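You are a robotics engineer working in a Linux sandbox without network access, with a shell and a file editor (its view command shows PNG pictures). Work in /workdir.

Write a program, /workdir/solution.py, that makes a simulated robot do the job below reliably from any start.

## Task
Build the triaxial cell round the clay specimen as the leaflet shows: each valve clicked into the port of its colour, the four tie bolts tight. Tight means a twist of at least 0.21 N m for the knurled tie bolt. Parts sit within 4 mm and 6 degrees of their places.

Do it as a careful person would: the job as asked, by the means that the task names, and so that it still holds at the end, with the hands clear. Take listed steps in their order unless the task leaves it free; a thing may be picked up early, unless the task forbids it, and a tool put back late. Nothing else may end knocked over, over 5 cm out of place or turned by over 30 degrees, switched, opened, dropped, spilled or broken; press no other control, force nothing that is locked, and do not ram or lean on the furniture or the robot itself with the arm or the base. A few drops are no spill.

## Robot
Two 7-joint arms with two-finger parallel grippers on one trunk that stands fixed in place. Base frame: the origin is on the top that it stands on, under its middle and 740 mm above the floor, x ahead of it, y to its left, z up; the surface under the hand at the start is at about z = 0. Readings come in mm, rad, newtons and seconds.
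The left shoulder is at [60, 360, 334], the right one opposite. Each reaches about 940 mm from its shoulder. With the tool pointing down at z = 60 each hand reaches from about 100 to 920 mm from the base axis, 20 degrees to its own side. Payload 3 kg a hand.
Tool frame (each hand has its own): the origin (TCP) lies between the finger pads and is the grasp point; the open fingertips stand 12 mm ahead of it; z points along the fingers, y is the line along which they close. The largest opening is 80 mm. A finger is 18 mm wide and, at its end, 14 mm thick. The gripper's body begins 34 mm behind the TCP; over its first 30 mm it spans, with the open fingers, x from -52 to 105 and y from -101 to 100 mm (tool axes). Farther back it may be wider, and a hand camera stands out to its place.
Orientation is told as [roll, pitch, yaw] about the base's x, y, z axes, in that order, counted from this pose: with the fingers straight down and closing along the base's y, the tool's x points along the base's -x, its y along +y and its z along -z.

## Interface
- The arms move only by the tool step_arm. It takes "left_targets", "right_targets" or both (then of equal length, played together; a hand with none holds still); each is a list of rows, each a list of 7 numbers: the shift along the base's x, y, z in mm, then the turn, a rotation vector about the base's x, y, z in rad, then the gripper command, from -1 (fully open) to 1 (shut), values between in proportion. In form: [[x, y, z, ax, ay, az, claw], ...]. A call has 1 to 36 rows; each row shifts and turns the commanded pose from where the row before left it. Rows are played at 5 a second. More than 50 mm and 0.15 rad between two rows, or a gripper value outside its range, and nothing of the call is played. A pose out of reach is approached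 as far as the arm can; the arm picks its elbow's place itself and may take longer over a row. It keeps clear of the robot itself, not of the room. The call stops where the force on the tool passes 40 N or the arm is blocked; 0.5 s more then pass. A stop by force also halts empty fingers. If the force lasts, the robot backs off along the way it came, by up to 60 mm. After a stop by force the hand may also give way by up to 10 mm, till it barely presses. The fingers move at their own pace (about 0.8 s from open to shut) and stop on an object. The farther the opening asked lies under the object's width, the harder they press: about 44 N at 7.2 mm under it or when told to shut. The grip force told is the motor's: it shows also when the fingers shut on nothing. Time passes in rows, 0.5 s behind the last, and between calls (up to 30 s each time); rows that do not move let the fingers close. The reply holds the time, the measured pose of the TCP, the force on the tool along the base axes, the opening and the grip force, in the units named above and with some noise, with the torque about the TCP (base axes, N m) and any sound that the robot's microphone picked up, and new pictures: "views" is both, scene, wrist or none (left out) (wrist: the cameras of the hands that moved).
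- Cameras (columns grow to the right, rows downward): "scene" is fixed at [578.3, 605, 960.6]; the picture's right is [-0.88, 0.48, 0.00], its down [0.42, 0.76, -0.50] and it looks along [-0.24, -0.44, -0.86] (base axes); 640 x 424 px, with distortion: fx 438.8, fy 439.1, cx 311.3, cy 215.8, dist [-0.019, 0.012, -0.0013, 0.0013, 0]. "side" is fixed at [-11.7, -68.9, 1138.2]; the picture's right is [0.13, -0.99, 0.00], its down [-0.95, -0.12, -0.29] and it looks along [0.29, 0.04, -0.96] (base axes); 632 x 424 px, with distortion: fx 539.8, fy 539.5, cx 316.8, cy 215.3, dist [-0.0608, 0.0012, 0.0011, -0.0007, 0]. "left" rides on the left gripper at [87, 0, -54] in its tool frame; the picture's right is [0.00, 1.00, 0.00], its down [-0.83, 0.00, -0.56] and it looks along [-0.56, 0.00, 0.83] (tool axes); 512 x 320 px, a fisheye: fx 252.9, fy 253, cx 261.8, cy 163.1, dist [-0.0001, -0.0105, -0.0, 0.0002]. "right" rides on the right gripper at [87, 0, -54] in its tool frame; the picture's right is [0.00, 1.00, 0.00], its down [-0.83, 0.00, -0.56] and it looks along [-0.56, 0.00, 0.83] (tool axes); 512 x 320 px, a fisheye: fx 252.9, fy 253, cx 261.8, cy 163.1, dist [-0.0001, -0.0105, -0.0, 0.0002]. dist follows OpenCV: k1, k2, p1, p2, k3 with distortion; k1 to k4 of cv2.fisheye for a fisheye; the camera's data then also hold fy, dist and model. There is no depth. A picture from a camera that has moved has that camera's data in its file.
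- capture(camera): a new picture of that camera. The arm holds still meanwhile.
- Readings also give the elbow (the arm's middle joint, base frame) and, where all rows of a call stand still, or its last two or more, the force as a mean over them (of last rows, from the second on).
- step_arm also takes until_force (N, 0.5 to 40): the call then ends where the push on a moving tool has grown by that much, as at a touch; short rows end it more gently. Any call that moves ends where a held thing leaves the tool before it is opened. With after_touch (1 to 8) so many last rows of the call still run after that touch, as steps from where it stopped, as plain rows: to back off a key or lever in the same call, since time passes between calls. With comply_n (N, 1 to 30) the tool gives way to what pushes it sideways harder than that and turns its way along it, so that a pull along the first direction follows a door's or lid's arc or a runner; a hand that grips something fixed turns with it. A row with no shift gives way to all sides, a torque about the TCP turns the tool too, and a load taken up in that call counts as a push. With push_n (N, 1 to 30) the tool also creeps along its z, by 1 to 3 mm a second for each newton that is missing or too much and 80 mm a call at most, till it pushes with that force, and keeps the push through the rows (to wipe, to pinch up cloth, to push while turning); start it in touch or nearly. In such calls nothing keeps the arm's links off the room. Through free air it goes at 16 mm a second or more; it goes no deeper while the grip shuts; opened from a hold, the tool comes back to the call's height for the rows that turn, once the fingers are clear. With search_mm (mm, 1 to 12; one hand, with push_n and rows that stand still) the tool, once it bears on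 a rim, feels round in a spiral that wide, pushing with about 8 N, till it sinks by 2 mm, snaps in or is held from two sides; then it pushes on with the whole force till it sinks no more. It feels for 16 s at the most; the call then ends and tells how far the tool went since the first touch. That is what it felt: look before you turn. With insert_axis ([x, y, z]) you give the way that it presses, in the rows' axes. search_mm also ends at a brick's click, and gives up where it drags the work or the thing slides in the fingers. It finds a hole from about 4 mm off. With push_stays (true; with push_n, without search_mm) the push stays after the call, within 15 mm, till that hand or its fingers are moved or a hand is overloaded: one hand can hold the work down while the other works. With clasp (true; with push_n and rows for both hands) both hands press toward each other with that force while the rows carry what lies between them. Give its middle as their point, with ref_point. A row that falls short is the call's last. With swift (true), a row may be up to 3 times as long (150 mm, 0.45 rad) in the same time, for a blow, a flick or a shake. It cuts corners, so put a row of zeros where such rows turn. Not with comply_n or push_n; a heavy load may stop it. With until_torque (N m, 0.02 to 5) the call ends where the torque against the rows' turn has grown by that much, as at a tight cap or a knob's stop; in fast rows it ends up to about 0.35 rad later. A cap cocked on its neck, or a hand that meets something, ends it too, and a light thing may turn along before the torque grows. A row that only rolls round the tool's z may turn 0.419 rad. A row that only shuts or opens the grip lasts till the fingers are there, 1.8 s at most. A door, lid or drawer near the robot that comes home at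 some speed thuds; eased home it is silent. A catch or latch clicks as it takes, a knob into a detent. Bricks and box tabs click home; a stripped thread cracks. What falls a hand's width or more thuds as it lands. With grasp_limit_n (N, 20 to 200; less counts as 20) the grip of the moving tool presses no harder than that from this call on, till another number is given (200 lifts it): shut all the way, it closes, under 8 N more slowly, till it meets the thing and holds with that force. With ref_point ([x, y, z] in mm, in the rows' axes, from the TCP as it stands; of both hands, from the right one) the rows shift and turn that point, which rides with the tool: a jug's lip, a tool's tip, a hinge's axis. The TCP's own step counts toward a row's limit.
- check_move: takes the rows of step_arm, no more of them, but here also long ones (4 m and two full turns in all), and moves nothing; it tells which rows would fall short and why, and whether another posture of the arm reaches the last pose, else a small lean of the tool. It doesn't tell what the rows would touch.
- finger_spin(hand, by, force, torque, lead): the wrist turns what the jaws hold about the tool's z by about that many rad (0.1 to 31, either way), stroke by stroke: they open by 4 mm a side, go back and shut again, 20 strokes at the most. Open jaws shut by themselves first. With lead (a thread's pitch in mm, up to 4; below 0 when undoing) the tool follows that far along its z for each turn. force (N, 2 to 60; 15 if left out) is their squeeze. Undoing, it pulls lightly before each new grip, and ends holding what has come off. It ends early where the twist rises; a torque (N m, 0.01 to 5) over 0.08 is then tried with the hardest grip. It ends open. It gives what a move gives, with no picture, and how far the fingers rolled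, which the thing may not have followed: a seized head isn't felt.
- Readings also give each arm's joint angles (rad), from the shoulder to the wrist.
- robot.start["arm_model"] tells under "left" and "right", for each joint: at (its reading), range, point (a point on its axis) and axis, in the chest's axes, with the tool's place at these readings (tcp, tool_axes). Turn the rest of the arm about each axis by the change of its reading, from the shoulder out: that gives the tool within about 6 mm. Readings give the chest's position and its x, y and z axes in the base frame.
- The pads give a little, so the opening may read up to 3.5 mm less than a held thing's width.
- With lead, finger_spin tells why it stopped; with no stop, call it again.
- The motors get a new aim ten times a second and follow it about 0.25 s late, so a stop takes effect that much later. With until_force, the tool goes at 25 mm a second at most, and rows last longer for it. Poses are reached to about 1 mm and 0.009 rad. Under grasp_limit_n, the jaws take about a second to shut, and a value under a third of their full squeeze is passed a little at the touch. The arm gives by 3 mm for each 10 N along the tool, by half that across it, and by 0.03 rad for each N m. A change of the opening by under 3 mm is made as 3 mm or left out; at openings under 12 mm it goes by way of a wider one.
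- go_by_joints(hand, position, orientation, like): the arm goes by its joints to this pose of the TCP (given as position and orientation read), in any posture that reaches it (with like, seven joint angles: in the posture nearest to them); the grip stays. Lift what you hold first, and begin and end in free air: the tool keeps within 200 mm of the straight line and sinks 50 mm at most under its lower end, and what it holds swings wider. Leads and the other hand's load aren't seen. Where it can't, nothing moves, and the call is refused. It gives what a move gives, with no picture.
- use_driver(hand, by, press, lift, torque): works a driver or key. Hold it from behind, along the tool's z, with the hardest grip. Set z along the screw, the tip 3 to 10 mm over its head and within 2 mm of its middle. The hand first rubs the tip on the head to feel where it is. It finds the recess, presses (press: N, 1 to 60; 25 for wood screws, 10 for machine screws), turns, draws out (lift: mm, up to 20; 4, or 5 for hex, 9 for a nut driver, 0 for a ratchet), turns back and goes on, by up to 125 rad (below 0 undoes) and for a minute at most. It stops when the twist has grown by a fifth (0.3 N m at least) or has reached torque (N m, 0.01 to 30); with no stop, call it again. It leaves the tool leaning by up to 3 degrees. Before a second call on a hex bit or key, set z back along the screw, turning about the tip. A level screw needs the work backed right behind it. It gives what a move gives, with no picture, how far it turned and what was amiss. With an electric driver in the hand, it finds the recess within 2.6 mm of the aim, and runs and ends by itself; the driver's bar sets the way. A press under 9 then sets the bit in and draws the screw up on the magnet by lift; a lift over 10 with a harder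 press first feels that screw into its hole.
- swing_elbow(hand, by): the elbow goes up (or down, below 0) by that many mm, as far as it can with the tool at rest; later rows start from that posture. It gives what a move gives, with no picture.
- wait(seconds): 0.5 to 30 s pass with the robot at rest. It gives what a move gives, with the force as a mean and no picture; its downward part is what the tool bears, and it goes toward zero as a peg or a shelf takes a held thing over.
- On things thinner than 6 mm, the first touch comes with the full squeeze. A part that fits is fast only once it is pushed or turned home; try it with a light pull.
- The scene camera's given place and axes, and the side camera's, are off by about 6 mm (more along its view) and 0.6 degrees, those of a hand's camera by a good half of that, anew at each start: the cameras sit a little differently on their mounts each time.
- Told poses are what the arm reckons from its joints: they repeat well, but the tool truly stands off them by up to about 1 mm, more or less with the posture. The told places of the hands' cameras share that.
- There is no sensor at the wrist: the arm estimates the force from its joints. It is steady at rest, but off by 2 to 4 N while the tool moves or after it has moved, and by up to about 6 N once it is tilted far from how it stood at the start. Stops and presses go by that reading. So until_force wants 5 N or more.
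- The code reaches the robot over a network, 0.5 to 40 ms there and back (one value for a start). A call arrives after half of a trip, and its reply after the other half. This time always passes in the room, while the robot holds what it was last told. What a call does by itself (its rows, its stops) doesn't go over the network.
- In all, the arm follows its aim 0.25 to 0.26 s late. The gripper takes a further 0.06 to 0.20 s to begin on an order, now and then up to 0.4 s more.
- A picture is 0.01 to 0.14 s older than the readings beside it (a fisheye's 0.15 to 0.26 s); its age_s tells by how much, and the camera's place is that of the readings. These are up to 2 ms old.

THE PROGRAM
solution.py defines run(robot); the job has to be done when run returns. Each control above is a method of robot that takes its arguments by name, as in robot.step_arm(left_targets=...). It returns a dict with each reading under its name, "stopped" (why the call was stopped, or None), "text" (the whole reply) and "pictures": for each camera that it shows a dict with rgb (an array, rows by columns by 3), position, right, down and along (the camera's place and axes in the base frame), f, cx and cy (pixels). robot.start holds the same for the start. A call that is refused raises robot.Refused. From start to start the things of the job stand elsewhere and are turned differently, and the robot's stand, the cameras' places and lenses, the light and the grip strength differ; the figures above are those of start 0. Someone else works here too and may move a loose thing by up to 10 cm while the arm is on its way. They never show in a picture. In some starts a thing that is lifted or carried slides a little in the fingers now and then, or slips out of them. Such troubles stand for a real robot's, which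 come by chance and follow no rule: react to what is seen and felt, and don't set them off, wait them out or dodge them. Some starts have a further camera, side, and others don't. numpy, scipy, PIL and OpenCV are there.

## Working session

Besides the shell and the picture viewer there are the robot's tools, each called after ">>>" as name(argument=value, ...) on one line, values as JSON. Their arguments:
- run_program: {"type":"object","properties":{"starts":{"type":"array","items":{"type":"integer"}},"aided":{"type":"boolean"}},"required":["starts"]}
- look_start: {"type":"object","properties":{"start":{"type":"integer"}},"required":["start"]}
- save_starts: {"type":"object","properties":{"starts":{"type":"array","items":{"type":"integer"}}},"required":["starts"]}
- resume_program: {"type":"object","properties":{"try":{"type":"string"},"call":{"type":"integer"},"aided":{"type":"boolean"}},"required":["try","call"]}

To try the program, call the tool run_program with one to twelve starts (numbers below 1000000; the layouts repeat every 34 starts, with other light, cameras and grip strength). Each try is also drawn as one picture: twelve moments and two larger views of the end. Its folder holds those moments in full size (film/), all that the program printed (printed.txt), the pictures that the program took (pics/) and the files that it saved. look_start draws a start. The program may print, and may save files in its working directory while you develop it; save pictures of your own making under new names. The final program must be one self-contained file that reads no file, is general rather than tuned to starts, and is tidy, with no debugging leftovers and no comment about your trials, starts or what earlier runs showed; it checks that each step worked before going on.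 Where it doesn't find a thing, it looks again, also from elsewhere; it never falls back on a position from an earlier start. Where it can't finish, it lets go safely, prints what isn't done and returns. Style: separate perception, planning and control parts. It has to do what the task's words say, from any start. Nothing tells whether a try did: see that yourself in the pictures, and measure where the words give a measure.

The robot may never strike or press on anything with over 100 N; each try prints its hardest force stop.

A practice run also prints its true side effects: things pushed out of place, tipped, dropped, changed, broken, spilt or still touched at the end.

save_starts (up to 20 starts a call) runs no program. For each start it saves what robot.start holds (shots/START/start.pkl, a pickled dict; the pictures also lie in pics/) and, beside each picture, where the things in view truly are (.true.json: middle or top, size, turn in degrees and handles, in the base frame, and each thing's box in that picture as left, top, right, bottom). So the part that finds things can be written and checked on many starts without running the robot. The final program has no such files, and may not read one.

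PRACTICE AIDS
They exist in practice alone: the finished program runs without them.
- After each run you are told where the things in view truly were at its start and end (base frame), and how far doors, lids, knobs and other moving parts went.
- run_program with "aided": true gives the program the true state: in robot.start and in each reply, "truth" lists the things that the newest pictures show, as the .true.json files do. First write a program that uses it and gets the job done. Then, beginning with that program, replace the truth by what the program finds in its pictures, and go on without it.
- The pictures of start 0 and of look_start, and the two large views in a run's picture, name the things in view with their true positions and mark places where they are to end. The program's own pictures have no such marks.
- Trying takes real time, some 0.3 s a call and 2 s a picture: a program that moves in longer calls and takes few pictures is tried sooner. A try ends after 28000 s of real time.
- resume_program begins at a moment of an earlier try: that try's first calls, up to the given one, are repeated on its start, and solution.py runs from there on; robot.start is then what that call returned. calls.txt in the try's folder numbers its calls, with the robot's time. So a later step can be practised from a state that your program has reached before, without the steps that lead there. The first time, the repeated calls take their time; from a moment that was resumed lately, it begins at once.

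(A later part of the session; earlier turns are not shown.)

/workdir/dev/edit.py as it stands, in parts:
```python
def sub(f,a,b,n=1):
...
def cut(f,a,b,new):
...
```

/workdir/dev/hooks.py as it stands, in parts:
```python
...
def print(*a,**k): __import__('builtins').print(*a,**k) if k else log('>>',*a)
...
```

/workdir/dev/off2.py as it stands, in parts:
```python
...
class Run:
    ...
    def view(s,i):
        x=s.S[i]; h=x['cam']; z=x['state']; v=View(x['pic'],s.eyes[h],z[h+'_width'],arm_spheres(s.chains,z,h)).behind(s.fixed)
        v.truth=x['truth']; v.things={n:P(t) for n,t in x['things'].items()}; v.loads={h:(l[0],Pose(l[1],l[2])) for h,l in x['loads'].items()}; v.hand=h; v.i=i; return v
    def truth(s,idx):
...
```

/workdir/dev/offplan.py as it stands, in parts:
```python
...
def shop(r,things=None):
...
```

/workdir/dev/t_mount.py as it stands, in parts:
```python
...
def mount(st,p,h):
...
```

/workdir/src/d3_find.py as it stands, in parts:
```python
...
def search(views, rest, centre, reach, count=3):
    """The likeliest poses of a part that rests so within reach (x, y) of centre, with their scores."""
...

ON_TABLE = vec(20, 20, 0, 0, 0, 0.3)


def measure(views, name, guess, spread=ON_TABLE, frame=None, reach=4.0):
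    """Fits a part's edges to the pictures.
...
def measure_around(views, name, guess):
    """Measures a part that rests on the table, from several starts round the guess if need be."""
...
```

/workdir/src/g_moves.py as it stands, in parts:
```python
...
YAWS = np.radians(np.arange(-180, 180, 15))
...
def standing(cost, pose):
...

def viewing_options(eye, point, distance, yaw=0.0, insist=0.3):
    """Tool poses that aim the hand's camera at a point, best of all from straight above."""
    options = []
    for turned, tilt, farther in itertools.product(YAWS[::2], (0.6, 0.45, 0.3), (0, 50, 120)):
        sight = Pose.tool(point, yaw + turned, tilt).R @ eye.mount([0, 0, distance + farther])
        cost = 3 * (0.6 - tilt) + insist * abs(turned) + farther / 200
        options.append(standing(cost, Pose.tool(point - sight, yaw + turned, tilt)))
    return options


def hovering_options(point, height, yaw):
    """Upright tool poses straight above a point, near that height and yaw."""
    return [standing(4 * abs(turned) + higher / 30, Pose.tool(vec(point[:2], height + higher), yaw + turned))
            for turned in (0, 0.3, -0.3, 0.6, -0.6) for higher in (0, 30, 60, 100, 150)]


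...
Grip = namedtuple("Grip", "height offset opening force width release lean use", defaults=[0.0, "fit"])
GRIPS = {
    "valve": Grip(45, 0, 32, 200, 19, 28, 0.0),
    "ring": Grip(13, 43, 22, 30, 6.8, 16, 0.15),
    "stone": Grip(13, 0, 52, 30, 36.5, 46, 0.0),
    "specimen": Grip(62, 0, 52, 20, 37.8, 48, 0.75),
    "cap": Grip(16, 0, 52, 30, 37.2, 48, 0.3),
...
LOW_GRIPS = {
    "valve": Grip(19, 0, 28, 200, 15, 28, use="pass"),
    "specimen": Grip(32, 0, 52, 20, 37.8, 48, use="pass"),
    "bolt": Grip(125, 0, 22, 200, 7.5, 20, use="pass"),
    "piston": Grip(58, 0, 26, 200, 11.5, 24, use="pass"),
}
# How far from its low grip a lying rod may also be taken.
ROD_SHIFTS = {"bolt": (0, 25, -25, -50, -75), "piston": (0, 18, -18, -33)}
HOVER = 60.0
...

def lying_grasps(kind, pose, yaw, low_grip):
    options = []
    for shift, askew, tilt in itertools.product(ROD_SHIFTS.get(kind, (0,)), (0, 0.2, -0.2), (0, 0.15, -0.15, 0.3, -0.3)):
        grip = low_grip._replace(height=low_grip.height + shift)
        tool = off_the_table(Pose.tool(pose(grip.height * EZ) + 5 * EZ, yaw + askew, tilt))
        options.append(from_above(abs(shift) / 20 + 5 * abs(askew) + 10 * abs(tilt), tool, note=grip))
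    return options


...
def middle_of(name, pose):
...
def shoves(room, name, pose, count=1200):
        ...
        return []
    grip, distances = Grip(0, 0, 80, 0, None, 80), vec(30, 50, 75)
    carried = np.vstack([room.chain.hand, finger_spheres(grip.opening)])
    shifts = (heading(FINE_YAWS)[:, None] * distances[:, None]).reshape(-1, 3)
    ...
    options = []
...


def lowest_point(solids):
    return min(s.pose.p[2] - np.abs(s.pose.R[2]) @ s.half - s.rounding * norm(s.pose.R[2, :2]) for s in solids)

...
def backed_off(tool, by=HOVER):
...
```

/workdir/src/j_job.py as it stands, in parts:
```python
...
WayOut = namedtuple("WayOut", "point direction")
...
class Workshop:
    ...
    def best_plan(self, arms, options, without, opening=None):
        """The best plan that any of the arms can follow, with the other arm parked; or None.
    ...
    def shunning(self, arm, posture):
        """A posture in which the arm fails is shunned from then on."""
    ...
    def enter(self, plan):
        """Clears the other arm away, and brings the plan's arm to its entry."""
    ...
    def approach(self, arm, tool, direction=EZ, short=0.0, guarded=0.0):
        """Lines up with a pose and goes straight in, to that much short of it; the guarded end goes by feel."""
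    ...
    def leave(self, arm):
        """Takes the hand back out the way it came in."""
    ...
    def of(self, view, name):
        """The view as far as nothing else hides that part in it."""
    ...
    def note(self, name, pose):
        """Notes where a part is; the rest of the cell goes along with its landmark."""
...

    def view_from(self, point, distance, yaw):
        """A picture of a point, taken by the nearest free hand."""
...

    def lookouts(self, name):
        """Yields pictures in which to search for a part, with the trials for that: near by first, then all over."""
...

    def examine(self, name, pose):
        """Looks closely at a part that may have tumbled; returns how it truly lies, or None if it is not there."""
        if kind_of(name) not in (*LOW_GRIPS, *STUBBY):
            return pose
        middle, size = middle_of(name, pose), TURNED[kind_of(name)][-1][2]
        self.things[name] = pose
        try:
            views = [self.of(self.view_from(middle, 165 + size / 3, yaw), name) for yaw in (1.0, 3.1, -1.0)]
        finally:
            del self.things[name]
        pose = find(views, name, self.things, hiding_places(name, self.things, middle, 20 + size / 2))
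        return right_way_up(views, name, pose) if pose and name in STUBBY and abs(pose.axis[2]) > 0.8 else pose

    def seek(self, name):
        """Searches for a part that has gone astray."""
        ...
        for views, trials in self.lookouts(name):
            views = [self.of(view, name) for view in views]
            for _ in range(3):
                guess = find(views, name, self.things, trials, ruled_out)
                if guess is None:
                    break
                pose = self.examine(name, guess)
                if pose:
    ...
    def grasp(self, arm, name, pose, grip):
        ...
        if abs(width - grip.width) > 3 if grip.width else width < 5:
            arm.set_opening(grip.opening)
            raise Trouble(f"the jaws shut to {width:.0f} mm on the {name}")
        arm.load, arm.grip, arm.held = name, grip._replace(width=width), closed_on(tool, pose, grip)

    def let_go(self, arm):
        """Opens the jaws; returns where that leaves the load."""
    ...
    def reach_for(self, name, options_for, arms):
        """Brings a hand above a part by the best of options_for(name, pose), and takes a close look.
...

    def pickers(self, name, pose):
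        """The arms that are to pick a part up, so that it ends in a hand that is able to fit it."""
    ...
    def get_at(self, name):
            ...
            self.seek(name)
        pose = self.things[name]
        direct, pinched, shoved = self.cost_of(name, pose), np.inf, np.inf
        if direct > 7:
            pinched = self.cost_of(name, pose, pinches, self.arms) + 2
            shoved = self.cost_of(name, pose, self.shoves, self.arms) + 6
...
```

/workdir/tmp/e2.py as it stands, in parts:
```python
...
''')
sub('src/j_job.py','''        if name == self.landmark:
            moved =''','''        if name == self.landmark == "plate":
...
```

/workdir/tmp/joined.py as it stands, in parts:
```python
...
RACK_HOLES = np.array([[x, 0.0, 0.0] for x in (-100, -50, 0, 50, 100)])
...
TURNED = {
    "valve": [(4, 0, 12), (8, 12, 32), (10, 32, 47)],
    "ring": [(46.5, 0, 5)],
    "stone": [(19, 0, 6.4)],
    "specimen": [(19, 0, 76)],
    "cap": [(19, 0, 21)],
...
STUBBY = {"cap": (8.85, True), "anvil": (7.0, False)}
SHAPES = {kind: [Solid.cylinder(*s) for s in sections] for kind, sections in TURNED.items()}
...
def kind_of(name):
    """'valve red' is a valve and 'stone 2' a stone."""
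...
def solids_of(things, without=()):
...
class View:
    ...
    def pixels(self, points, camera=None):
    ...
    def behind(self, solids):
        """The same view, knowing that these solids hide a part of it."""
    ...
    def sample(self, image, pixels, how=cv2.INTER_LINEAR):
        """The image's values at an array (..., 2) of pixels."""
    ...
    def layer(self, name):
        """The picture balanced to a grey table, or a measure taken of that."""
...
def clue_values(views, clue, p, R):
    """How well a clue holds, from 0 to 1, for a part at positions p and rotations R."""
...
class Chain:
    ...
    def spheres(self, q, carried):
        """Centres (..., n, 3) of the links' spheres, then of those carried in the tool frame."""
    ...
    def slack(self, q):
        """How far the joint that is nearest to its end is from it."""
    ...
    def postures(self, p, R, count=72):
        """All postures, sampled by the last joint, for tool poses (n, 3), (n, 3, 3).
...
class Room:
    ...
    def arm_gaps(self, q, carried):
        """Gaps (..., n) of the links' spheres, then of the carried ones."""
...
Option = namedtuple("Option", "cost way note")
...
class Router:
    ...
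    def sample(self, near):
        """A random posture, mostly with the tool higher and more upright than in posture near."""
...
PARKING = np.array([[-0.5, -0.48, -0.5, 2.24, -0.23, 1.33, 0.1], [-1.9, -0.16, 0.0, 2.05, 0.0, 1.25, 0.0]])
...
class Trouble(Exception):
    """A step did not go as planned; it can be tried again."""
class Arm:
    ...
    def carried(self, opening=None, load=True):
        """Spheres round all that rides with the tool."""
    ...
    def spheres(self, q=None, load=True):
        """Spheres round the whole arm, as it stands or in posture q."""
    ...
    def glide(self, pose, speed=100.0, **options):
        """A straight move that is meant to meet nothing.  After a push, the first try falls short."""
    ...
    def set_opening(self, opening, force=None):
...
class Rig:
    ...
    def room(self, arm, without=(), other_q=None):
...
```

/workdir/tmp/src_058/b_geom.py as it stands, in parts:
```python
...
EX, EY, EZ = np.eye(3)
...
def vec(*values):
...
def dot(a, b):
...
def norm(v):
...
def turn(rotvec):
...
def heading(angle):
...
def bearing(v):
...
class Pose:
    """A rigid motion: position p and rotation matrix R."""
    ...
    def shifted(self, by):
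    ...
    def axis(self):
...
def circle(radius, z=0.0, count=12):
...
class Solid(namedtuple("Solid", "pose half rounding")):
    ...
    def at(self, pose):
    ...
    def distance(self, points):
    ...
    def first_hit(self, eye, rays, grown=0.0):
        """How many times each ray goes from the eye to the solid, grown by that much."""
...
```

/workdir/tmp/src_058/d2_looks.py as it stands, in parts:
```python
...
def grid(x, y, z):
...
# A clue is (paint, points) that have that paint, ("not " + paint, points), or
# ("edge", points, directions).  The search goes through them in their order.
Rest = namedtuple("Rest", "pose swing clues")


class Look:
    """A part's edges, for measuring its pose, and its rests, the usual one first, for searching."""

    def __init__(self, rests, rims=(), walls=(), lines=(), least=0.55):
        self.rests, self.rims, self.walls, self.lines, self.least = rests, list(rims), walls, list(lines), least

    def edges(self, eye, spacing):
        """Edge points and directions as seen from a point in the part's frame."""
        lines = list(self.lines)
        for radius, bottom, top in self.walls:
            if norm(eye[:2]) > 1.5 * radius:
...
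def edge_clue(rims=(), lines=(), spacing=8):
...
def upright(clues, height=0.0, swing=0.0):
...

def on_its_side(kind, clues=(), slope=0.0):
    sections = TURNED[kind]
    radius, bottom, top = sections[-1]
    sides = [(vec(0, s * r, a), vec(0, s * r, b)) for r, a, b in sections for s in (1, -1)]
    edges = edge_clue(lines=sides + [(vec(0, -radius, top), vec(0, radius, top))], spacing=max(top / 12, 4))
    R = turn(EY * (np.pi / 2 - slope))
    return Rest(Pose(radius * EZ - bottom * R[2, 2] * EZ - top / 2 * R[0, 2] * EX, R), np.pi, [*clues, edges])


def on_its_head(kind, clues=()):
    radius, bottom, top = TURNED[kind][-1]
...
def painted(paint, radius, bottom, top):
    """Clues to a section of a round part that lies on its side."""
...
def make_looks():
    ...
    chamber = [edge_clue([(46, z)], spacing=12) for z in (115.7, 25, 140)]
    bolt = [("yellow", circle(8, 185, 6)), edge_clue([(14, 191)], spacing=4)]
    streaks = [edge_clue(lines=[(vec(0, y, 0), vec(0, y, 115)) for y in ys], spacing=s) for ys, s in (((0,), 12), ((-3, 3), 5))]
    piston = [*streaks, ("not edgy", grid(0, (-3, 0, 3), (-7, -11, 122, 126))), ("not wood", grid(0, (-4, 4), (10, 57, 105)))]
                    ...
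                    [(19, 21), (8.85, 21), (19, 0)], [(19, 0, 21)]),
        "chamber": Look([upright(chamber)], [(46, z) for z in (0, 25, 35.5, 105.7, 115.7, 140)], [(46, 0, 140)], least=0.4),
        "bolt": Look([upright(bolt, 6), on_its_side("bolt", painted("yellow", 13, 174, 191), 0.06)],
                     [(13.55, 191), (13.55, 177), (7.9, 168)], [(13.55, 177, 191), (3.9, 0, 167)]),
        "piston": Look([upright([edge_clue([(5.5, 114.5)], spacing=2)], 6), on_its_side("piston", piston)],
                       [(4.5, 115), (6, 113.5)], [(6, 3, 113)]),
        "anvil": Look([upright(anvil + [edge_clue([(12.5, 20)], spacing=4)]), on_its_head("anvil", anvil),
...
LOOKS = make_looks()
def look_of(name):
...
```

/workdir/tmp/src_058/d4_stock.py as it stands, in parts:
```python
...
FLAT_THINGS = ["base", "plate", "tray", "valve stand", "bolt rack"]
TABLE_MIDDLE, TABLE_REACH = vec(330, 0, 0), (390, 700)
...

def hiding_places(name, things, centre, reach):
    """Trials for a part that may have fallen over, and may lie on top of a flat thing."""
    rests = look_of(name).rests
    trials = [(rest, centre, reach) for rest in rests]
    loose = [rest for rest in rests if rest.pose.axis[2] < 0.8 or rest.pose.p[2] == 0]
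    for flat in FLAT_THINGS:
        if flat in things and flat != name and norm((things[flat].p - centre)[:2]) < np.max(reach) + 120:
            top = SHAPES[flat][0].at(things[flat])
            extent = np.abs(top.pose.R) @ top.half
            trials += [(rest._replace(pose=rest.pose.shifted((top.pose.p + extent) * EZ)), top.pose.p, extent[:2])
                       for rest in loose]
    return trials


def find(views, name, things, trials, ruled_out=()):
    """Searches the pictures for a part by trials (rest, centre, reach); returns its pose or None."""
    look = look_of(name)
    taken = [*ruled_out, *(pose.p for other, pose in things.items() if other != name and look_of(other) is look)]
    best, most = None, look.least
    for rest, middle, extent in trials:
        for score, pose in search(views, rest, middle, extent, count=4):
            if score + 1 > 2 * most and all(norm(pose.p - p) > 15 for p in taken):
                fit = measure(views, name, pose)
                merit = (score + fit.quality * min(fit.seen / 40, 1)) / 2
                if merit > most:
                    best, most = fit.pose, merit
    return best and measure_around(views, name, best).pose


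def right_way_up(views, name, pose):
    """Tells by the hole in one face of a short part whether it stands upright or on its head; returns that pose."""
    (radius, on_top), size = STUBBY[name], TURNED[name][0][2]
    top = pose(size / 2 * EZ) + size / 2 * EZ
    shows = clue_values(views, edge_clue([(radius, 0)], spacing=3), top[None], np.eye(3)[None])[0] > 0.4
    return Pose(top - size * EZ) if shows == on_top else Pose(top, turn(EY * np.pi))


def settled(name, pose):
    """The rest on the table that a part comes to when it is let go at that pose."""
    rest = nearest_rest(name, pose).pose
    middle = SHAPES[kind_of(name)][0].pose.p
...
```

View /workdir/tmp/sheet.jpg

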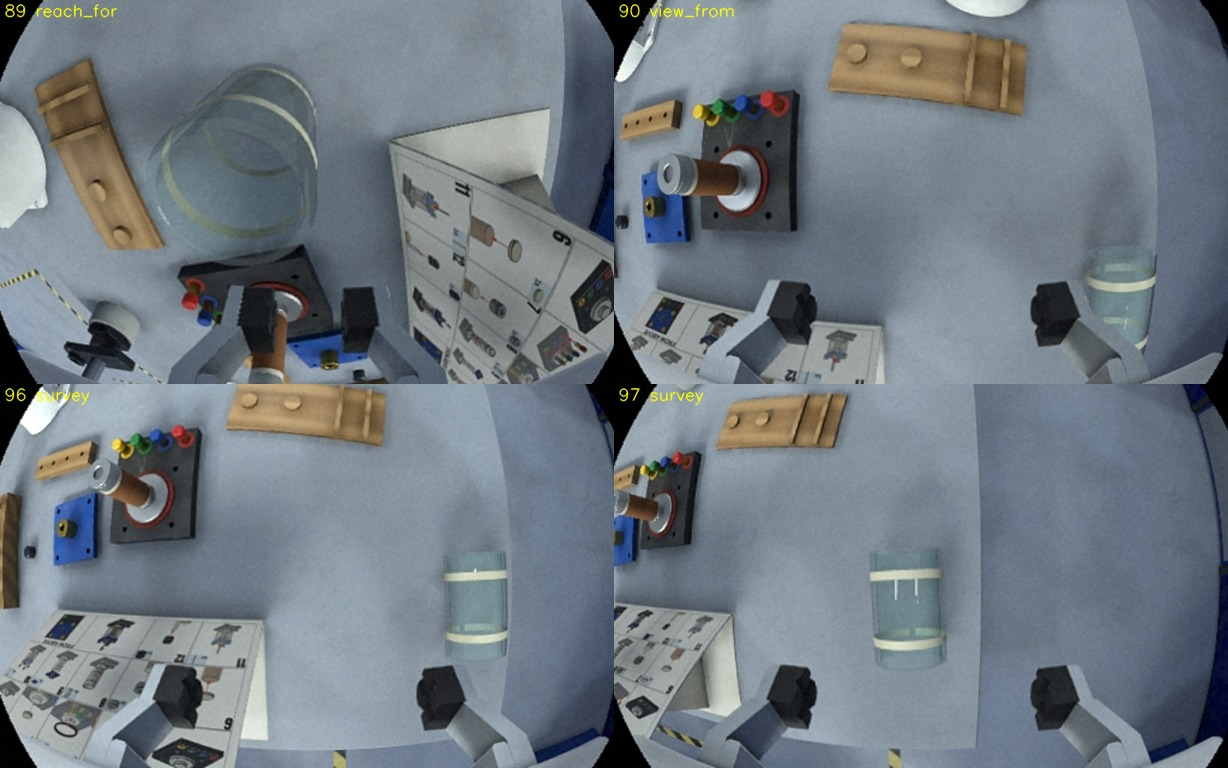

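```bash
cd /workdir; sed -n '/def first_hit/,/^$/p' src/b_geom.py; sed -n '/def tool(p/,/^$/p' src/b_geom.py; cat > tmp/e.py <<'EOF'
import sys; sys.path.insert(0,'/workdir/dev')
from edit import *
# ---- looks
cut('src/d2_looks.py','def on_its_side(','def on_its_head(','''def on_its_side(kind, clues=(), slope=0.0):
    sections = TURNED[kind]
    radius, _, top = sections[-1]
    sides = [(vec(0, s * r, a), vec(0, s * r, b)) for r, a, b in sections for s in (1, -1)]
    edges = edge_clue(lines=sides + [(vec(0, -radius, top), vec(0, radius, top))], spacing=max(top / 12, 4))
    height = max(r * np.cos(slope) - z * np.sin(slope) for r, *ends in sections for z in ends)
    return Rest(Pose([-top / 2 * np.cos(slope), 0, height], turn(EY * (np.pi / 2 - slope))), np.pi, [*clues, edges])


''')
sub('src/d2_looks.py','''    """A part's edges, for measuring its pose, and its rests, the usual one first, for searching."""

    def __init__(self, rests, rims=(), walls=(), lines=(), least=0.55):
        self.rests, self.rims, self.walls, self.lines, self.least = rests, list(rims), walls, list(lines), least
''','''    """A part's edges, for measuring its pose, and its rests, the usual one first, for searching.

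    Leanings are rests with one end propped up on something else.
    """

    def __init__(self, rests, rims=(), walls=(), lines=(), least=0.55, leanings=()):
        self.rests, self.rims, self.walls, self.lines = rests, list(rims), walls, list(lines)
        self.least, self.leanings = least, leanings
''')
sub('src/d2_looks.py','''    bolt = [("yellow", circle(8, 185, 6)), edge_clue([(14, 191)], spacing=4)]
''','''    bands = [("cream", grid(-44, (0, -14, 14), (30, 110))), ("not cream", grid(-44, (-14, 14), (12, 48, 92, 128)))]
    bolt, knob = [("yellow", circle(8, 185, 6)), edge_clue([(14, 191)], spacing=4)], painted("yellow", 13, 174, 191)
''')
sub('src/d2_looks.py','''        "chamber": Look([upright(chamber)], [(46, z) for z in (0, 25, 35.5, 105.7, 115.7, 140)], [(46, 0, 140)], least=0.4),
        "bolt": Look([upright(bolt, 6), on_its_side("bolt", painted("yellow", 13, 174, 191), 0.06)],
                     [(13.55, 191), (13.55, 177), (7.9, 168)], [(13.55, 177, 191), (3.9, 0, 167)]),
''','''        "chamber": Look([upright(chamber), on_its_side("chamber", bands)],
                        [(46, z) for z in (0, 25, 35.5, 105.7, 115.7, 140)], [(46, 0, 140)], least=0.4),
        "bolt": Look([upright(bolt, 6), on_its_side("bolt", knob, 0.06)],
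                     [(13.55, 191), (13.55, 177), (7.9, 168)], [(13.55, 177, 191), (3.9, 0, 167)],
                     leanings=[on_its_side("bolt", knob, slope) for slope in (-0.1, -0.26, -0.42, -0.6, 0.2, 0.35)]),
''')
sub('src/d2_looks.py','''                       [(4.5, 115), (6, 113.5)], [(6, 3, 113)]),''','''                       [(4.5, 115), (6, 113.5)], [(6, 3, 113)],
                       leanings=[on_its_side("piston", piston[:3], slope) for slope in (0.25, 0.5, 0.75)]),''')
# ---- finding
sub('src/d3_find.py','''ON_TABLE = vec(20, 20, 0, 0, 0, 0.3)
''','''ON_TABLE, ASKEW = vec(20, 20, 0, 0, 0, 0.3), vec(20, 20, 8, 0.08, 0.08, 0.3)
''')
cut('src/d4_stock.py','def hiding_places(','def right_way_up(','''def hiding_places(name, things, centre, reach):
    """Trials for a part that may have fallen over, and may lie on top of a flat thing or lean on it."""
    look = look_of(name)
    trials = [(rest, centre, reach) for rest in (*look.rests, *look.leanings)]
    loose = [rest for rest in look.rests if rest.pose.axis[2] < 0.8 or rest.pose.p[2] == 0]
    for flat in FLAT_THINGS:
        if flat in things and flat != name and norm((things[flat].p - centre)[:2]) < np.max(reach) + 120:
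            top = SHAPES[flat][0].at(things[flat])
            extent = np.abs(top.pose.R) @ top.half
            trials += [(rest._replace(pose=rest.pose.shifted((top.pose.p + extent) * EZ)), top.pose.p, extent[:2])
                       for rest in loose]
    return trials


def find(views, name, things, trials, ruled_out=()):
    """Searches the pictures for a part by trials (rest, centre, reach); returns its pose or None."""
    look = look_of(name)
    taken = [*ruled_out, *(pose.p for other, pose in things.items() if other != name and look_of(other) is look)]
    best, most = None, look.least
    for rest, middle, extent in trials:
        leans = any(rest is leaning for leaning in look.leanings)
        for score, pose in search(views, rest, middle, extent, count=4):
            if score + 1 > 2 * most and all(norm(pose.p - p) > 15 for p in taken):
                fit = measure(views, name, pose, ASKEW if leans else ON_TABLE, reach=6 if leans else 4)
                merit = (score + fit.quality * min(fit.seen / 40, 1)) / 2 - 0.04 * leans
                if merit > most:
                    best, most = fit.pose, merit
    return best and measure_around(views, name, best).pose


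def confirmed(views, name, pose):
    """The pose as close pictures from several sides show it, or None if they do not bear it out."""
    level, askew = measure(views, name, pose), measure(views, name, pose, ASKEW, reach=6)
    fit = askew if askew.quality > level.quality + 0.1 else level
    if fit.quality < look_of(name).least - 0.05:
        return None
    return right_way_up(views, name, fit.pose) if name in STUBBY and abs(pose.axis[2]) > 0.8 else fit.pose


def piston_in_rack(views, rack):
    """The piston's pose if the pictures show it standing in a hole of the rack, else None."""
    fits = [measure(views, "piston", LOOKS["piston"].rests[0].pose.shifted(hole)) for hole in rack(RACK_HOLES)]
    best = max(fits, key=lambda fit: fit.quality * min(fit.seen / 30, 1))
    return best.pose if best.quality > 0.5 and best.seen > 20 else None


''')
# ---- moves
cut('src/g_moves.py','def viewing_options(','def hovering_options(','''def viewing_options(eye, point, distance, yaw, insist, slants=(0.0, 0.15, 0.3), screens=()):
    """Tool poses that aim the hand's camera at a point and past the screens, best of all at the first slant."""
    options = []
    for turned, slant, farther in itertools.product(YAWS[::2], slants, (0, 50, 120)):
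        R = Pose.tool(point, yaw + turned, 0.6 - slant).R
        tool = Pose(point - R @ eye.mount([0, 0, distance + farther]), R)
        options.append(standing(3 * abs(slant - slants[0]) + insist * abs(turned) + farther / 200, tool))
    sights = np.array([option.way[0](eye.mount.p) for option in options]) - point
    hidden = sum((solid.first_hit(point, sights, 8.0) < 1 for solid in screens), np.zeros(len(options))) > 0
    return [option._replace(cost=option.cost + 8 * blind, note=OPEN_HAND) for option, blind in zip(options, hidden)]


''')
sub('src/g_moves.py','''# How far from its low grip a lying rod may also be taken.
''','''OPEN_HAND = Grip(0, 0, 80, 0, None, 80)
# How far from its low grip a lying rod may also be taken.
''')
sub('src/g_moves.py','''    grip, distances = Grip(0, 0, 80, 0, None, 80), vec(30, 50, 75)
''','''    grip, distances = OPEN_HAND, vec(30, 50, 75)
''')
sub('src/g_moves.py','''def lying_grasps(kind, pose, yaw, low_grip):
    options = []
''','''def lying_grasps(kind, pose, yaw, low_grip):
    slope = 0.15 * np.trunc(pose.axis[2] / dot(pose.axis, heading(yaw)) / 0.2)
    options = []
''')
sub('src/g_moves.py','''+ 5 * EZ, yaw + askew, tilt))''','''+ 5 * EZ, yaw + askew, tilt - slope))''')
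sub('src/g_moves.py','''def lowest_point(solids):''','''def raisings(name, pose):
    """Ways to pinch the wall of a lying tube at its mouth, and to stand it up with its far edge on the table."""
    (radius, _, length), middle = TURNED[name][0], middle_of(name, pose)
    grip = GRIPS[name]._replace(height=length - 4, use="shift")
    options = []
    for end, side, tilt in itertools.product((1, -1), (1, -1), (1.2, 1.1)):
        outward = heading(bearing(end * pose.axis))
        hinge = np.cross(outward, EZ)
        lying = Pose.tool((grip.height - length / 2) * outward + side * grip.offset * hinge, bearing(outward), tilt)
        swing = [Pose(middle + (length / 2 * np.sin(angle) + radius * (np.cos(angle) - 1) + angle) * EZ, turn(angle * hinge)) * lying
                 for angle in np.linspace(np.pi / 2, 0, 7)]
        options.append(Option(5 * (1.2 - tilt), [swing[0].shifted(HOVER * EZ), *swing, backed_off(swing[-1])], grip))
    return options


def lowest_point(solids):''')
# ---- job
cut('src/j_job.py','    def view_from(','    def lookouts(','''    def view_from(self, point, distance, yaw, slant=0.0):
        """A picture of a point from about that far and that side, taken by the free hand that gets the best view."""
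        free = [arm for arm in self.arms if not arm.load]
        screens = [solid for solid in self.rig.room(free[0]).solids + self.rig.room(free[0]).own if solid.distance(point) > 10]
        options = viewing_options(free[0].eye, point, distance, yaw, 1.0, (slant, 0.3 - slant, 0.15, 0.5, 0.7), screens)
        plan = self.best_plan(free, options, [])
        if plan is None:
            raise Trouble("no hand has room for a look")
        return self.rig.look(self.enter(plan))

''')
cut('src/j_job.py','    def examine(','    def seek(','''    def examine(self, name, pose):
        """Looks closely at a part that may have tumbled; returns how it truly lies, or None if it is not there."""
        if kind_of(name) not in (*LOW_GRIPS, *STUBBY):
            return pose
        middle, size = middle_of(name, pose), TURNED[kind_of(name)][-1][2]
        self.things[name] = pose
        try:
            views = [self.of(self.view_from(middle, 165 + size / 3, yaw, 0.3), name) for yaw in (1.0, 3.1, -1.0)]
        finally:
            del self.things[name]
        pose = find(views, name, self.things, hiding_places(name, self.things, middle, 20 + size / 2))
        return pose and confirmed(views, name, pose)

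''')
sub('src/j_job.py','''            views = [self.of(view, name) for view in views]
            for _ in range(3):
''','''            views = [self.of(view, name) for view in views]
            pose = piston_in_rack(views, self.things["bolt rack"]) if name == "piston" else None
            if pose:
                return self.note(name, pose)
            for _ in range(3):
''')
sub('src/j_job.py','''            arm.set_opening(grip.opening)
            raise Trouble(f"the jaws shut to {width:.0f} mm on the {name}")''','''            arm.set_opening(grip.opening)
            if name not in self.fitted and name in self.things:
                self.lost[name] = pose
            raise Trouble(f"the jaws shut to {width:.0f} mm on the {name}")''')
sub('src/j_job.py','''    def pickers(self, name, pose):''','''    def stand_up(self, name):
        """Stands a tube that has fallen over on its end."""
        arm, plan = self.reach_for(name, raisings, self.arms)
        above, *swing, mouth, _ = plan.option.way
        pose = self.things[name]
        if dot(pose.axis, mouth.axis) > 0:
            pose = pose * on_its_head(name).pose
        with self.shunning(arm, plan.inner):
            self.approach(arm, mouth, -mouth.axis, guarded=26)
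            self.grasp(arm, name, pose, plan.option.note)
        del self.things[name]
        for tool in swing[::-1]:
            arm.glide(tool, 35)
            arm.way_out = WayOut(arm.pose.p + HOVER * EZ, EZ)
        self.things[name] = settled(name, self.let_go(arm))
        self.leave(arm)

    def pickers(self, name, pose):''')
sub('src/j_job.py','''        pose = self.things[name]
        direct, pinched''','''        pose = self.things[name]
        if name == "chamber" and pose.axis[2] < 0.8:
            return self.stand_up(name)
        direct, pinched''')
sub('src/j_job.py','above, *swing, mouth, _ = plan','_, *swing, mouth, _ = plan')
EOF
python3 tmp/e.py; ./build.sh; cd dev; cat > t_ch.py <<'EOF'
from offplan import *
import time
r=Run('057_start2')
for idx in ([90,91,92],list(range(93,105))):
    V=[r.view(i) for i in idx]; T=V[0].things; V=[v.behind(solids_of(T,['chamber'])) for v in V]; t=time.time()
    c,e=(vec(428,276,0),190) if len(idx)==3 else (TABLE_MIDDLE,TABLE_REACH)
    p=find(V,'chamber',T,hiding_places('chamber',T,c,e)); print(p and (middle_of('chamber',p),p.axis,measure(V,'chamber',p)[1:]),time.time()-t)
j=shop(r,T); j.things['chamber']=p
O=raisings('chamber',p)
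for o in O:
    pl=j.best_plan(j.arms,[o],['chamber']); print(o.way[-2].p,o.way[-2].axis,o.way[1].p,o.way[1].axis,pl and (pl.hand,pl.cost))
for pat,idx in(('057_start5',[114,115,116]),('038_start24',[107,108,109])):
    r=Run(pat); V=[r.view(i) for i in idx]; T=V[0].things
    V=[v.behind(solids_of(T,['piston'])) for v in V]; p=piston_in_rack(V,T['bolt rack']); print(p and (p.p,measure(V,'piston',p)[1:]))
EOF
python3 t_ch.py
```

```text
    def first_hit(self, eye, rays, grown=0.0):
        """How many times each ray goes from the eye to the solid, grown by that much."""
        start = (eye - self.pose.p) @ self.pose.R
        rays = rays @ self.pose.R + 1e-9
        half = self.half + self.rounding * vec(1, 1, 0) + grown
        enters, leaves = 0.0, np.inf
        for k in range(3):
            middle, spread = -start[k] / rays[..., k], np.abs(half[k] / rays[..., k])
            enters, leaves = np.maximum(enters, middle - spread), np.minimum(leaves, middle + spread)
        if self.rounding:
            flat = rays[..., 0] ** 2 + rays[..., 1] ** 2
            middle = -rays[..., :2] @ start[:2] / flat
            spread = middle ** 2 - (start[:2] @ start[:2] - half[0] ** 2) / flat
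            spread = np.sign(spread) * np.sqrt(np.abs(spread))
            enters, leaves = np.maximum(enters, middle - spread), np.minimum(leaves, middle + spread)
        return np.where(enters < leaves, enters, np.inf)

    def tool(p, yaw=0.0, tilt=0.0):
        """Fingers down; yaw is where the hand's camera faces, and tilt lifts that camera."""
        return Pose(p, turn(EZ * yaw) @ turn(EY * tilt) @ TOOL_DOWN)

2775 solution.py
(array([572.4 , 146.77,  46.  ]), array([0.01, 1.  , 0.  ]), (np.float64(0.4597563275911957), 408)) 3.0621447563171387
None 2.9014148712158203Traceback (most recent call last):
  File "/workdir/dev/t_ch.py", line 9, in <module>
    O=raisings('chamber',p)
  File "/workdir/tmp/joined.py", line 1553, in raisings
    (radius, _, length), middle = TURNED[name][0], middle_of(name, pose)
                                                   ~~~~~~~~~^^^^^^^^^^^^
  File "/workdir/tmp/joined.py", line 1461, in middle_of
    return pose(TURNED[kind_of(name)][-1][2] / 2 * EZ)
TypeError: 'NoneType' object is not callable
```

```bash
cd /workdir/dev; cat > t_ch2.py <<'EOF'
from offplan import *
import time
r=Run('057_start2')
rest=LOOKS['chamber'].rests[1]
true=Pose.flat([515,518,0],np.radians(3))*rest.pose
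for idx in ([97],[96],list(range(93,105))):
    V=[r.view(i) for i in idx]; T=V[0].things; V=[v.behind(solids_of(T,['chamber'])) for v in V]
    f=measure(V,'chamber',true); print(idx,f.pose.p,f[1:],[clue_values(V,c,f.pose.p[None],f.pose.R[None]).round(2) for c in rest.clues])
    v=V[0]; print(v.sample(v.layer('hsv'),v.pixels(f.pose(grid(-44,(0,14),(12,30,48,70,110))))).round(2).tolist())
    print([(round(s,2),middle_of('chamber',p).round()) for s,p in search(V,rest,TABLE_MIDDLE,TABLE_REACH,4)])
V=[r.view(i) for i in (90,91,92)]; V=[v.behind(solids_of(T,['chamber'])) for v in V]
for R,c,e in hiding_places('chamber',T,vec(428,276,0),190):
    for s,p in search(V,R,c,e,2): print(middle_of('chamber',p).round(),p.axis.round(1),round(s,2),measure(V,'chamber',p)[1:],[clue_values(V,c,p.p[None],p.R[None]).round(2) for c in R.clues])
EOF
python3 t_ch2.py 2>&1 | sed 's/np.float64//g; s/array//g' | cut -c1-330
```

```text
[97] [445.1  514.34  46.  ] (0.0, 0) [([0.]), ([0.]), ([0.])]
[[157.1699981689453, 0.10000000149011612, 0.9700000286102295], [44.25, 0.23000000417232513, 1.6399999856948853], [159.85000610351562, 0.10000000149011612, 0.949999988079071], [154.22000122070312, 0.09000000357627869, 0.9700000286102295], [42.810001373291016, 0.23000000417232513, 1.6699999570846558], [150.8000030517578, 0.0900000
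[]
[96] [445.1  514.34  46.  ] (0.0, 0) [([0.]), ([0.]), ([0.])]
[[158.88999938964844, 0.07999999821186066, 0.949999988079071], [43.02000045776367, 0.23999999463558197, 1.5399999618530273], [147.47999572753906, 0.07999999821186066, 0.9800000190734863], [156.1300048828125, 0.10000000149011612, 0.9599999785423279], [42.72999954223633, 0.23999999463558197, 1.6100000143051147], [173.3699951171875
[]
[93, 94, 95, 96, 97, 98, 99, 100, 101, 102, 103, 104] [445.1  514.34  46.  ] (0.0, 0) [([0.]), ([0.]), ([0.])]
[[180.8300018310547, 0.07999999821186066, 0.8600000143051147], [46.04999923706055, 0.2199999988079071, 1.6299999952316284], [167.13999938964844, 0.09000000357627869, 0.8700000047683716], [174.5800018310547, 0.07999999821186066, 0.8600000143051147], [45.119998931884766, 0.2199999988079071, 1.6299999952316284], [200.69000244140625
[((0.59), ([  0., 285.,  46.])), ((0.58), ([  4., 288.,  46.])), ((0.58), ([  0., 283.,  46.])), ((0.57), ([ 78., 295.,  46.]))]
[380. 339.  70.] [0. 0. 1.] 0.0 (0.0, 0) [([0.]), ([0.]), ([0.])]
[449. 312.  70.] [0. 0. 1.] 0.0 (0.0, 0) [([0.]), ([0.]), ([0.])]
[352. -14.  92.] [0. 0. 1.] 0.0 (0.0, 0) [([0.]), ([0.]), ([0.])]
[281.  57.  92.] [0. 0. 1.] 0.0 (0.0, 0) [([0.]), ([0.]), ([0.])]
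[250. 295.  78.] [0. 0. 1.] 0.0 (0.0, 0) [([0.]), ([0.]), ([0.])]
[195. 266.  78.] [0. 0. 1.] 0.0 (0.0, 0) [([0.]), ([0.]), ([0.])]
```

```bash
cd /workdir/dev; sed -i "s/v.things={n:P(t) for n,t in x\['things'\].items()}/v.things={n:P(t) for n,t in x['things'].items() if n!='unseen'}/" off2.py; sed -i '/hsv/d' t_ch2.py; python3 t_ch2.py 2>&1 | sed 's/np.float64//g; s/array//g' | cut -c1-330
```

```text
[97] [444.34 514.63  46.  ] ((0.7060080442709216), 438) [([1.]), ([1.]), ([0.36])]
[((0.84), ([512., 516.,  46.])), ((0.82), ([511., 517.,  46.])), ((0.75), ([518., 512.,  46.])), ((0.75), ([517., 512.,  46.]))]
[96] [444.58 515.16  46.  ] ((0.7624545987049868), 358) [([0.99]), ([1.]), ([0.09])]
[((0.79), ([512., 528.,  46.])), ((0.77), ([512., 513.,  46.])), ((0.76), ([514., 514.,  46.])), ((0.75), ([511., 529.,  46.]))]
[93, 94, 95, 96, 97, 98, 99, 100, 101, 102, 103, 104] [444.51 514.61  46.  ] ((0.687000515309158), 1382) [([1.]), ([1.]), ([0.29])]
[((0.82), ([512., 516.,  46.])), ((0.79), ([511., 517.,  46.])), ((0.74), ([518., 512.,  46.])), ((0.74), ([517., 512.,  46.]))]
[544. 182.  70.] [0. 0. 1.] 0.18 ((0.3087682026612154), 716) [([0.18]), ([0.07]), ([0.3])]
[376.  88.  70.] [0. 0. 1.] 0.17 ((0.34135375773404397), 654) [([0.33]), ([0.15]), ([0.03])]
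[558. 106.  46.] [1.  0.1 0. ] 0.63 ((0.26710601147615365), 331) [([0.99]), ([0.89]), ([0.])]
[566. 149.  46.] [-0.  1.  0.] 0.61 ((0.3895290393450381), 420) [([0.88]), ([0.52]), ([0.44])]
[379.  44.  92.] [0. 0. 1.] 0.32 ((0.2921066820994168), 451) [([0.26]), ([0.32]), ([0.39])]
[377.  29.  92.] [0. 0. 1.] 0.28 ((0.3247319944279514), 362) [([0.29]), ([0.32]), ([0.24])]
[306.   2.  68.] [ 0.7 -0.7  0. ] 0.54 ((0.2424602823222699), 392) [([0.27]), ([0.99]), ([0.35])]
[316.  47.  68.] [1.  0.1 0. ] 0.52 ((0.31169973179894944), 481) [([0.47]), ([0.95]), ([0.14])]
[213. 208.  78.] [0. 0. 1.] 0.14 ((0.19463814773030289), 783) [([0.01]), ([0.26]), ([0.15])]
[245. 274.  78.] [0. 0. 1.] 0.13 ((0.21883825562516224), 912) [([0.15]), ([0.2]), ([0.05])]
[126. 327.  54.] [-0.4 -0.9  0. ] 0.59 ((0.19880236923339584), 590) [([1.]), ([0.2]), ([0.56])]
[141. 308.  54.] [-0.2  1.   0. ] 0.55 ((0.20037631266016184), 636) [([1.]), ([0.36]), ([0.3])]
```

```bash
cd /workdir; cat > tmp/e.py <<'EOF'
import sys; sys.path.insert(0,'/workdir/dev')
from edit import *
sub('src/d2_looks.py','''    bands = [("cream", grid(-44, (0, -14, 14), (30, 110))), ("not cream", grid(-44, (-14, 14), (12, 48, 92, 128)))]
''','''    bands = [("cream", grid(-44, (0, -14, 14), (30, 110))), ("grey", grid(-44, (-14, 14), (12, 48, 92, 128))),
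             edge_clue(lines=[(vec(-44.5, -18, z), vec(-44.5, 18, z)) for z in (25, 35.5, 105.7, 115.7)])]
''')
sub('src/j_job.py','''        if kind_of(name) not in (*LOW_GRIPS, *STUBBY):
            return pose
''','''        if kind_of(name) not in (*LOW_GRIPS, *STUBBY, "chamber"):
            return pose
''')
EOF
python3 tmp/e.py; ./build.sh; cd dev;  python3 t_ch2.py 2>&1 | sed 's/np.float64//g; s/array//g' | cut -c1-230 | grep -v "\[0. 0. 1.\]"; python3 t_ch.py
```

```text
2776 solution.py
[97] [444.34 514.63  46.  ] ((0.7060080442709216), 438) [([1.]), ([0.99]), ([0.89]), ([0.36])]
[((0.83), ([514., 516.,  46.])), ((0.83), ([515., 516.,  46.])), ((0.77), ([515., 509.,  46.])), ((0.77), ([514., 512.,  46.]))]
[96] [444.58 515.16  46.  ] ((0.7624545987049868), 358) [([0.99]), ([0.99]), ([0.95]), ([0.09])]
[((0.81), ([515., 513.,  46.])), ((0.81), ([514., 514.,  46.])), ((0.78), ([515., 528.,  46.])), ((0.78), ([514., 528.,  46.]))]
[93, 94, 95, 96, 97, 98, 99, 100, 101, 102, 103, 104] [444.51 514.61  46.  ] ((0.687000515309158), 1382) [([1.]), ([0.99]), ([0.9]), ([0.29])]
[((0.82), ([515., 515.,  46.])), ((0.82), ([514., 516.,  46.])), ((0.77), ([515., 511.,  46.])), ((0.77), ([514., 512.,  46.]))]
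[566. 176.  46.] [-0.  1.  0.] 0.61 ((0.291245546885703), 591) [([0.88]), ([0.91]), ([0.34]), ([0.3])]
[566. 178.  46.] [-0.2 -1.   0. ] 0.6 ((0.31774207253647935), 654) [([0.97]), ([0.86]), ([0.34]), ([0.24])]
[264. -17.  68.] [-1.  0.  0.] 0.38 ((0.14562548540894085), 442) [([0.46]), ([0.75]), ([0.24]), ([0.09])]
[447.  98.  68.] [1. 0. 0.] 0.38 ((0.23605923412830093), 786) [([0.13]), ([0.72]), ([0.27]), ([0.39])]
[126. 327.  54.] [-0.4 -0.9  0. ] 0.65 ((0.19880236923339584), 590) [([1.]), ([0.97]), ([0.06]), ([0.56])]
[166. 305.  54.] [0.2 1.  0. ] 0.61 ((0.22566057959344724), 845) [([1.]), ([0.96]), ([0.27]), ([0.2])]
(array([575.08,  93.33,  46.  ]), array([-0.09, -1.  ,  0.  ]), (np.float64(0.45422638801463516), 269)) 3.3133864402770996
(array([515.25, 518.03,  46.  ]), array([-1.  , -0.05,  0.  ]), (np.float64(0.6868901467625981), 1320)) 7.926985502243042
[447.24 557.77  46.  ] [ 0.93  0.05 -0.36] [513.16 560.98 137.57] [-0.36 -0.02 -0.93] None
[447.24 557.77  46.  ] [ 0.89  0.04 -0.45] [513.16 560.98 137.57] [-0.45 -0.02 -0.89] None
[451.41 471.87  46.  ] [ 0.93  0.05 -0.36] [517.34 475.08 137.57] [-0.36 -0.02 -0.93] None
[451.41 471.87  46.  ] [ 0.89  0.04 -0.45] [517.34 475.08 137.57] [-0.45 -0.02 -0.89] None
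[583.26 478.28  46.  ] [-0.93 -0.05 -0.36] [517.34 475.08 137.57] [ 0.36  0.02 -0.93] None
[583.26 478.28  46.  ] [-0.89 -0.04 -0.45] [517.34 475.08 137.57] [ 0.45  0.02 -0.89] None
[579.08 564.18  46.  ] [-0.93 -0.05 -0.36] [513.16 560.98 137.57] [ 0.36  0.02 -0.93] None
[579.08 564.18  46.  ] [-0.89 -0.04 -0.45] [513.16 560.98 137.57] [ 0.45  0.02 -0.89] None
(array([ 237.11, -354.58,    6.  ]), (np.float64(0.7333676654948788), 160))
(array([ 215.22, -232.15,    6.  ]), (np.float64(0.6450575539060682), 166))
```

```bash
cd /workdir; cat > tmp/e.py <<'EOF'
import sys; sys.path.insert(0,'/workdir/dev')
from edit import *
sub('src/d2_looks.py','''# ("edge", points, directions).  The search goes through them in their order.
Rest = namedtuple("Rest", "pose swing clues")''','''# ("edge", points, directions).  The search goes through them in their order.
# A rest with a handicap is easily mistaken, and has to fit that much better.
Rest = namedtuple("Rest", "pose swing clues handicap", defaults=[0.0])''')
sub('src/d2_looks.py','def on_its_side(kind, clues=(), slope=0.0):','def on_its_side(kind, clues=(), slope=0.0, handicap=0.0):')
sub('src/d2_looks.py','''    return Rest(Pose([-top / 2 * np.cos(slope), 0, height], turn(EY * (np.pi / 2 - slope))), np.pi, [*clues, edges])''',
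'''    pose = Pose([-top / 2 * np.cos(slope), 0, height], turn(EY * (np.pi / 2 - slope)))
    return Rest(pose, np.pi, [*clues, edges], handicap)''')
sub('src/d2_looks.py','on_its_side("chamber", bands)','on_its_side("chamber", bands, handicap=0.18)')
sub('src/d2_looks.py','on_its_side("bolt", knob, slope)','on_its_side("bolt", knob, slope, 0.04)')
sub('src/d2_looks.py','on_its_side("piston", piston[:3], slope)','on_its_side("piston", piston[:3], slope, 0.06)')
sub('src/d4_stock.py','- 0.04 * leans','- rest.handicap')
EOF
python3 tmp/e.py; ./build.sh; cd dev; cat >> t_ch.py <<'EOF'
def diagnose(j,arm,t,opening,without,top=2):
    room=j.rig.room(arm,without,PARKING[0]); ch=arm.chain; car=arm.carried(opening,False); radii=vec(ch.links[:,3],car[:,3]); link=vec(ch.link_of,np.full(len(car),7))
    _,Q=ch.postures(t.p[None],t.R[None])
    if not len(Q): return 'no posture'
    sl=ch.slack(Q); g=room.arm_gaps(Q,car)[0]; e=g*np.interp(radii,[5,12,25,45],[3.5,1.5,1.3,0.6]); out=[]
    for i in np.argsort(-np.minimum(e.min(1),(sl-0.04)*200))[:top]:
        k=e[i].argmin(); c=ch.spheres(Q[i],car)[k]
        out.append(f"sl{sl[i]:.2f} e{e[i,k]:.0f} link{link[k]:.0f} r{radii[k]:.0f} at{c.round()} q{Q[i].round(1)}")
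    return out
for o in O[::2]:
    for a in j.arms: print(a.hand,diagnose(j,a,o.way[-2],22,['chamber'],1),diagnose(j,a,o.way[1],22,['chamber'],1))
print(j.arms[0].chain.low,j.arms[0].chain.high); print(j.arms[0].chain.hand.round())
EOF
python3 t_ch.py | tail -n +13 | cut -c1-250
```

```text
2778 solution.py
left ['sl0.31 e20 link7 r14 at[381. 563.  28.] q[-2.2  1.3  1.   2.5  2.6  0.4 -1.1]'] ['sl0.31 e36 link0 r60 at[ 98. 299. 334.] q[-0.6  0.3  0.2  2.1 -0.2  1.  -3.3]']
right no posture no posture
left ['sl0.25 e20 link7 r14 at[385. 477.  28.] q[-2.   1.3  1.   2.7  2.6  0.7 -1.1]'] ['sl0.31 e36 link0 r60 at[ 56. 288. 334.] q[ 0.1  0.3 -0.3  2.2  0.   1.  -3.3]']
right no posture no posture
left ['sl0.22 e20 link7 r14 at[650. 474.  28.] q[-0.5  1.5  0.9  0.8 -0.8  2.4  0.2]'] ['sl0.48 e36 link0 r60 at[ -3. 324. 334.] q[ 1.1  0.3 -1.1  2.6  1.4  0.3 -1.3]']
right no posture no posture
left no posture ['sl0.56 e36 link0 r60 at[  8. 311. 334.] q[ 0.8  0.4 -1.1  2.5  1.4  0.4 -1.5]']
right no posture no posture
[-2.86 -1.73 -2.86  0.1  -2.86 -0.58 -3.65] [2.86 1.73 2.86 3.04 2.86 3.12 2.08]
[[   0.   82.  -58.   23.]
 [   0.   62.  -58.   23.]
 [   0.   41.  -58.   23.]
 [   0.   20.  -58.   23.]
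 [   0.   -0.  -58.   23.]
 [   0.  -20.  -58.   23.]
 [   0.  -41.  -58.   23.]
 [   0.  -62.  -58.   23.]
 [   0.  -82.  -58.   23.]
 [   0.   82.  -84.   23.]
 [   0.   62.  -84.   23.]
 [   0.   41.  -84.   23.]
 [   0.   20.  -84.   23.]
 [   0.   -0.  -84.   23.]
 [   0.  -20.  -84.   23.]
 [   0.  -41.  -84.   23.]
 [   0.  -62.  -84.   23.]
 [   0.  -82.  -84.   23.]
 [ -12.   94.  -42.    9.]
 [ -12.   81.  -42.    9.]
 [ -12.   69.  -42.    9.]
 [ -12.   56.  -42.    9.]
 [ -12.   44.  -42.    9.]
 [ -12.   31.  -42.    9.]
 [ -12.   19.  -42.    9.]
 [ -12.    6.  -42.    9.]
 [ -12.   -6.  -42.    9.]
 [ -12.  -19.  -42.    9.]
 [ -12.  -31.  -42.    9.]
 [ -12.  -44.  -42.    9.]
 [ -12.  -56.  -42.    9.]
 [ -12.  -69.  -42.    9.]
 [ -12.  -81.  -42.    9.]
 [ -12.  -94.  -42.    9.]
 [  12.   94.  -42.    9.]
 [  12.   81.  -42.    9.]
 [  12.   69.  -42.    9.]
 [  12.   56.  -42.    9.]
 [  12.   44.  -42.    9.]
 [  12.   31.  -42.    9.]
 [  12.   19.  -42.    9.]
 [  12.    6.  -42.    9.]
 [  12.   -6.  -42.    9.]
 [  12.  -19.  -42.    9.]
 [  12.  -31.  -42.    9.]
 [  12.  -44.  -42.    9.]
 [  12.  -56.  -42.    9.]
 [  12.  -69.  -42.    9.]
 [  12.  -81.  -42.    9.]
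 [  12.  -94.  -42.    9.]
 [   0.   93.  -43.   10.]
 [   0.   93.  -56.   10.]
 [   0.   93.  -69.   10.]
 [   0.   93.  -82.   10.]
 [   0.   93.  -95.   10.]
 [   0.  -93.  -43.   10.]
 [   0.  -93.  -56.   10.]
 [   0.  -93.  -69.   10.]
 [   0.  -93.  -82.   10.]
 [   0.  -93.  -95.   10.]
 [ -41.    8.  -55.   14.]
 [ -41.   -8.  -55.   14.]
 [ -41.    8.  -72.   14.]
 [ -41.   -8.  -72.   14.]
 [  92.    4.  -60.   18.]
 [  92.   -4.  -60.   18.]
 [  82.   -0.  -70.   15.]
 [  70.   -0.  -77.   15.]
 [  58.   -0.  -84.   15.]
 [  47.   -0.  -91.   15.]
 [  35.   -0.  -98.   15.]
 [   0.   -0. -122.   47.]
 [   0.   -0. -141.   47.]
 [   0.   -0. -160.   47.]
 [   0.   70. -126.   25.]
 [   0.   46. -126.   25.]
 [   0.   22. -126.   25.]
 [   0.   -2. -126.   25.]
 [   0.  -26. -126.   25.]
 [   0.  -50. -126.   25.]
 [   0.  -74. -126.   25.]
 [   0.   98.  -85.   14.]
 [   0.   98. -102.   14.]
 [   0.   98. -118.   14.]]
```

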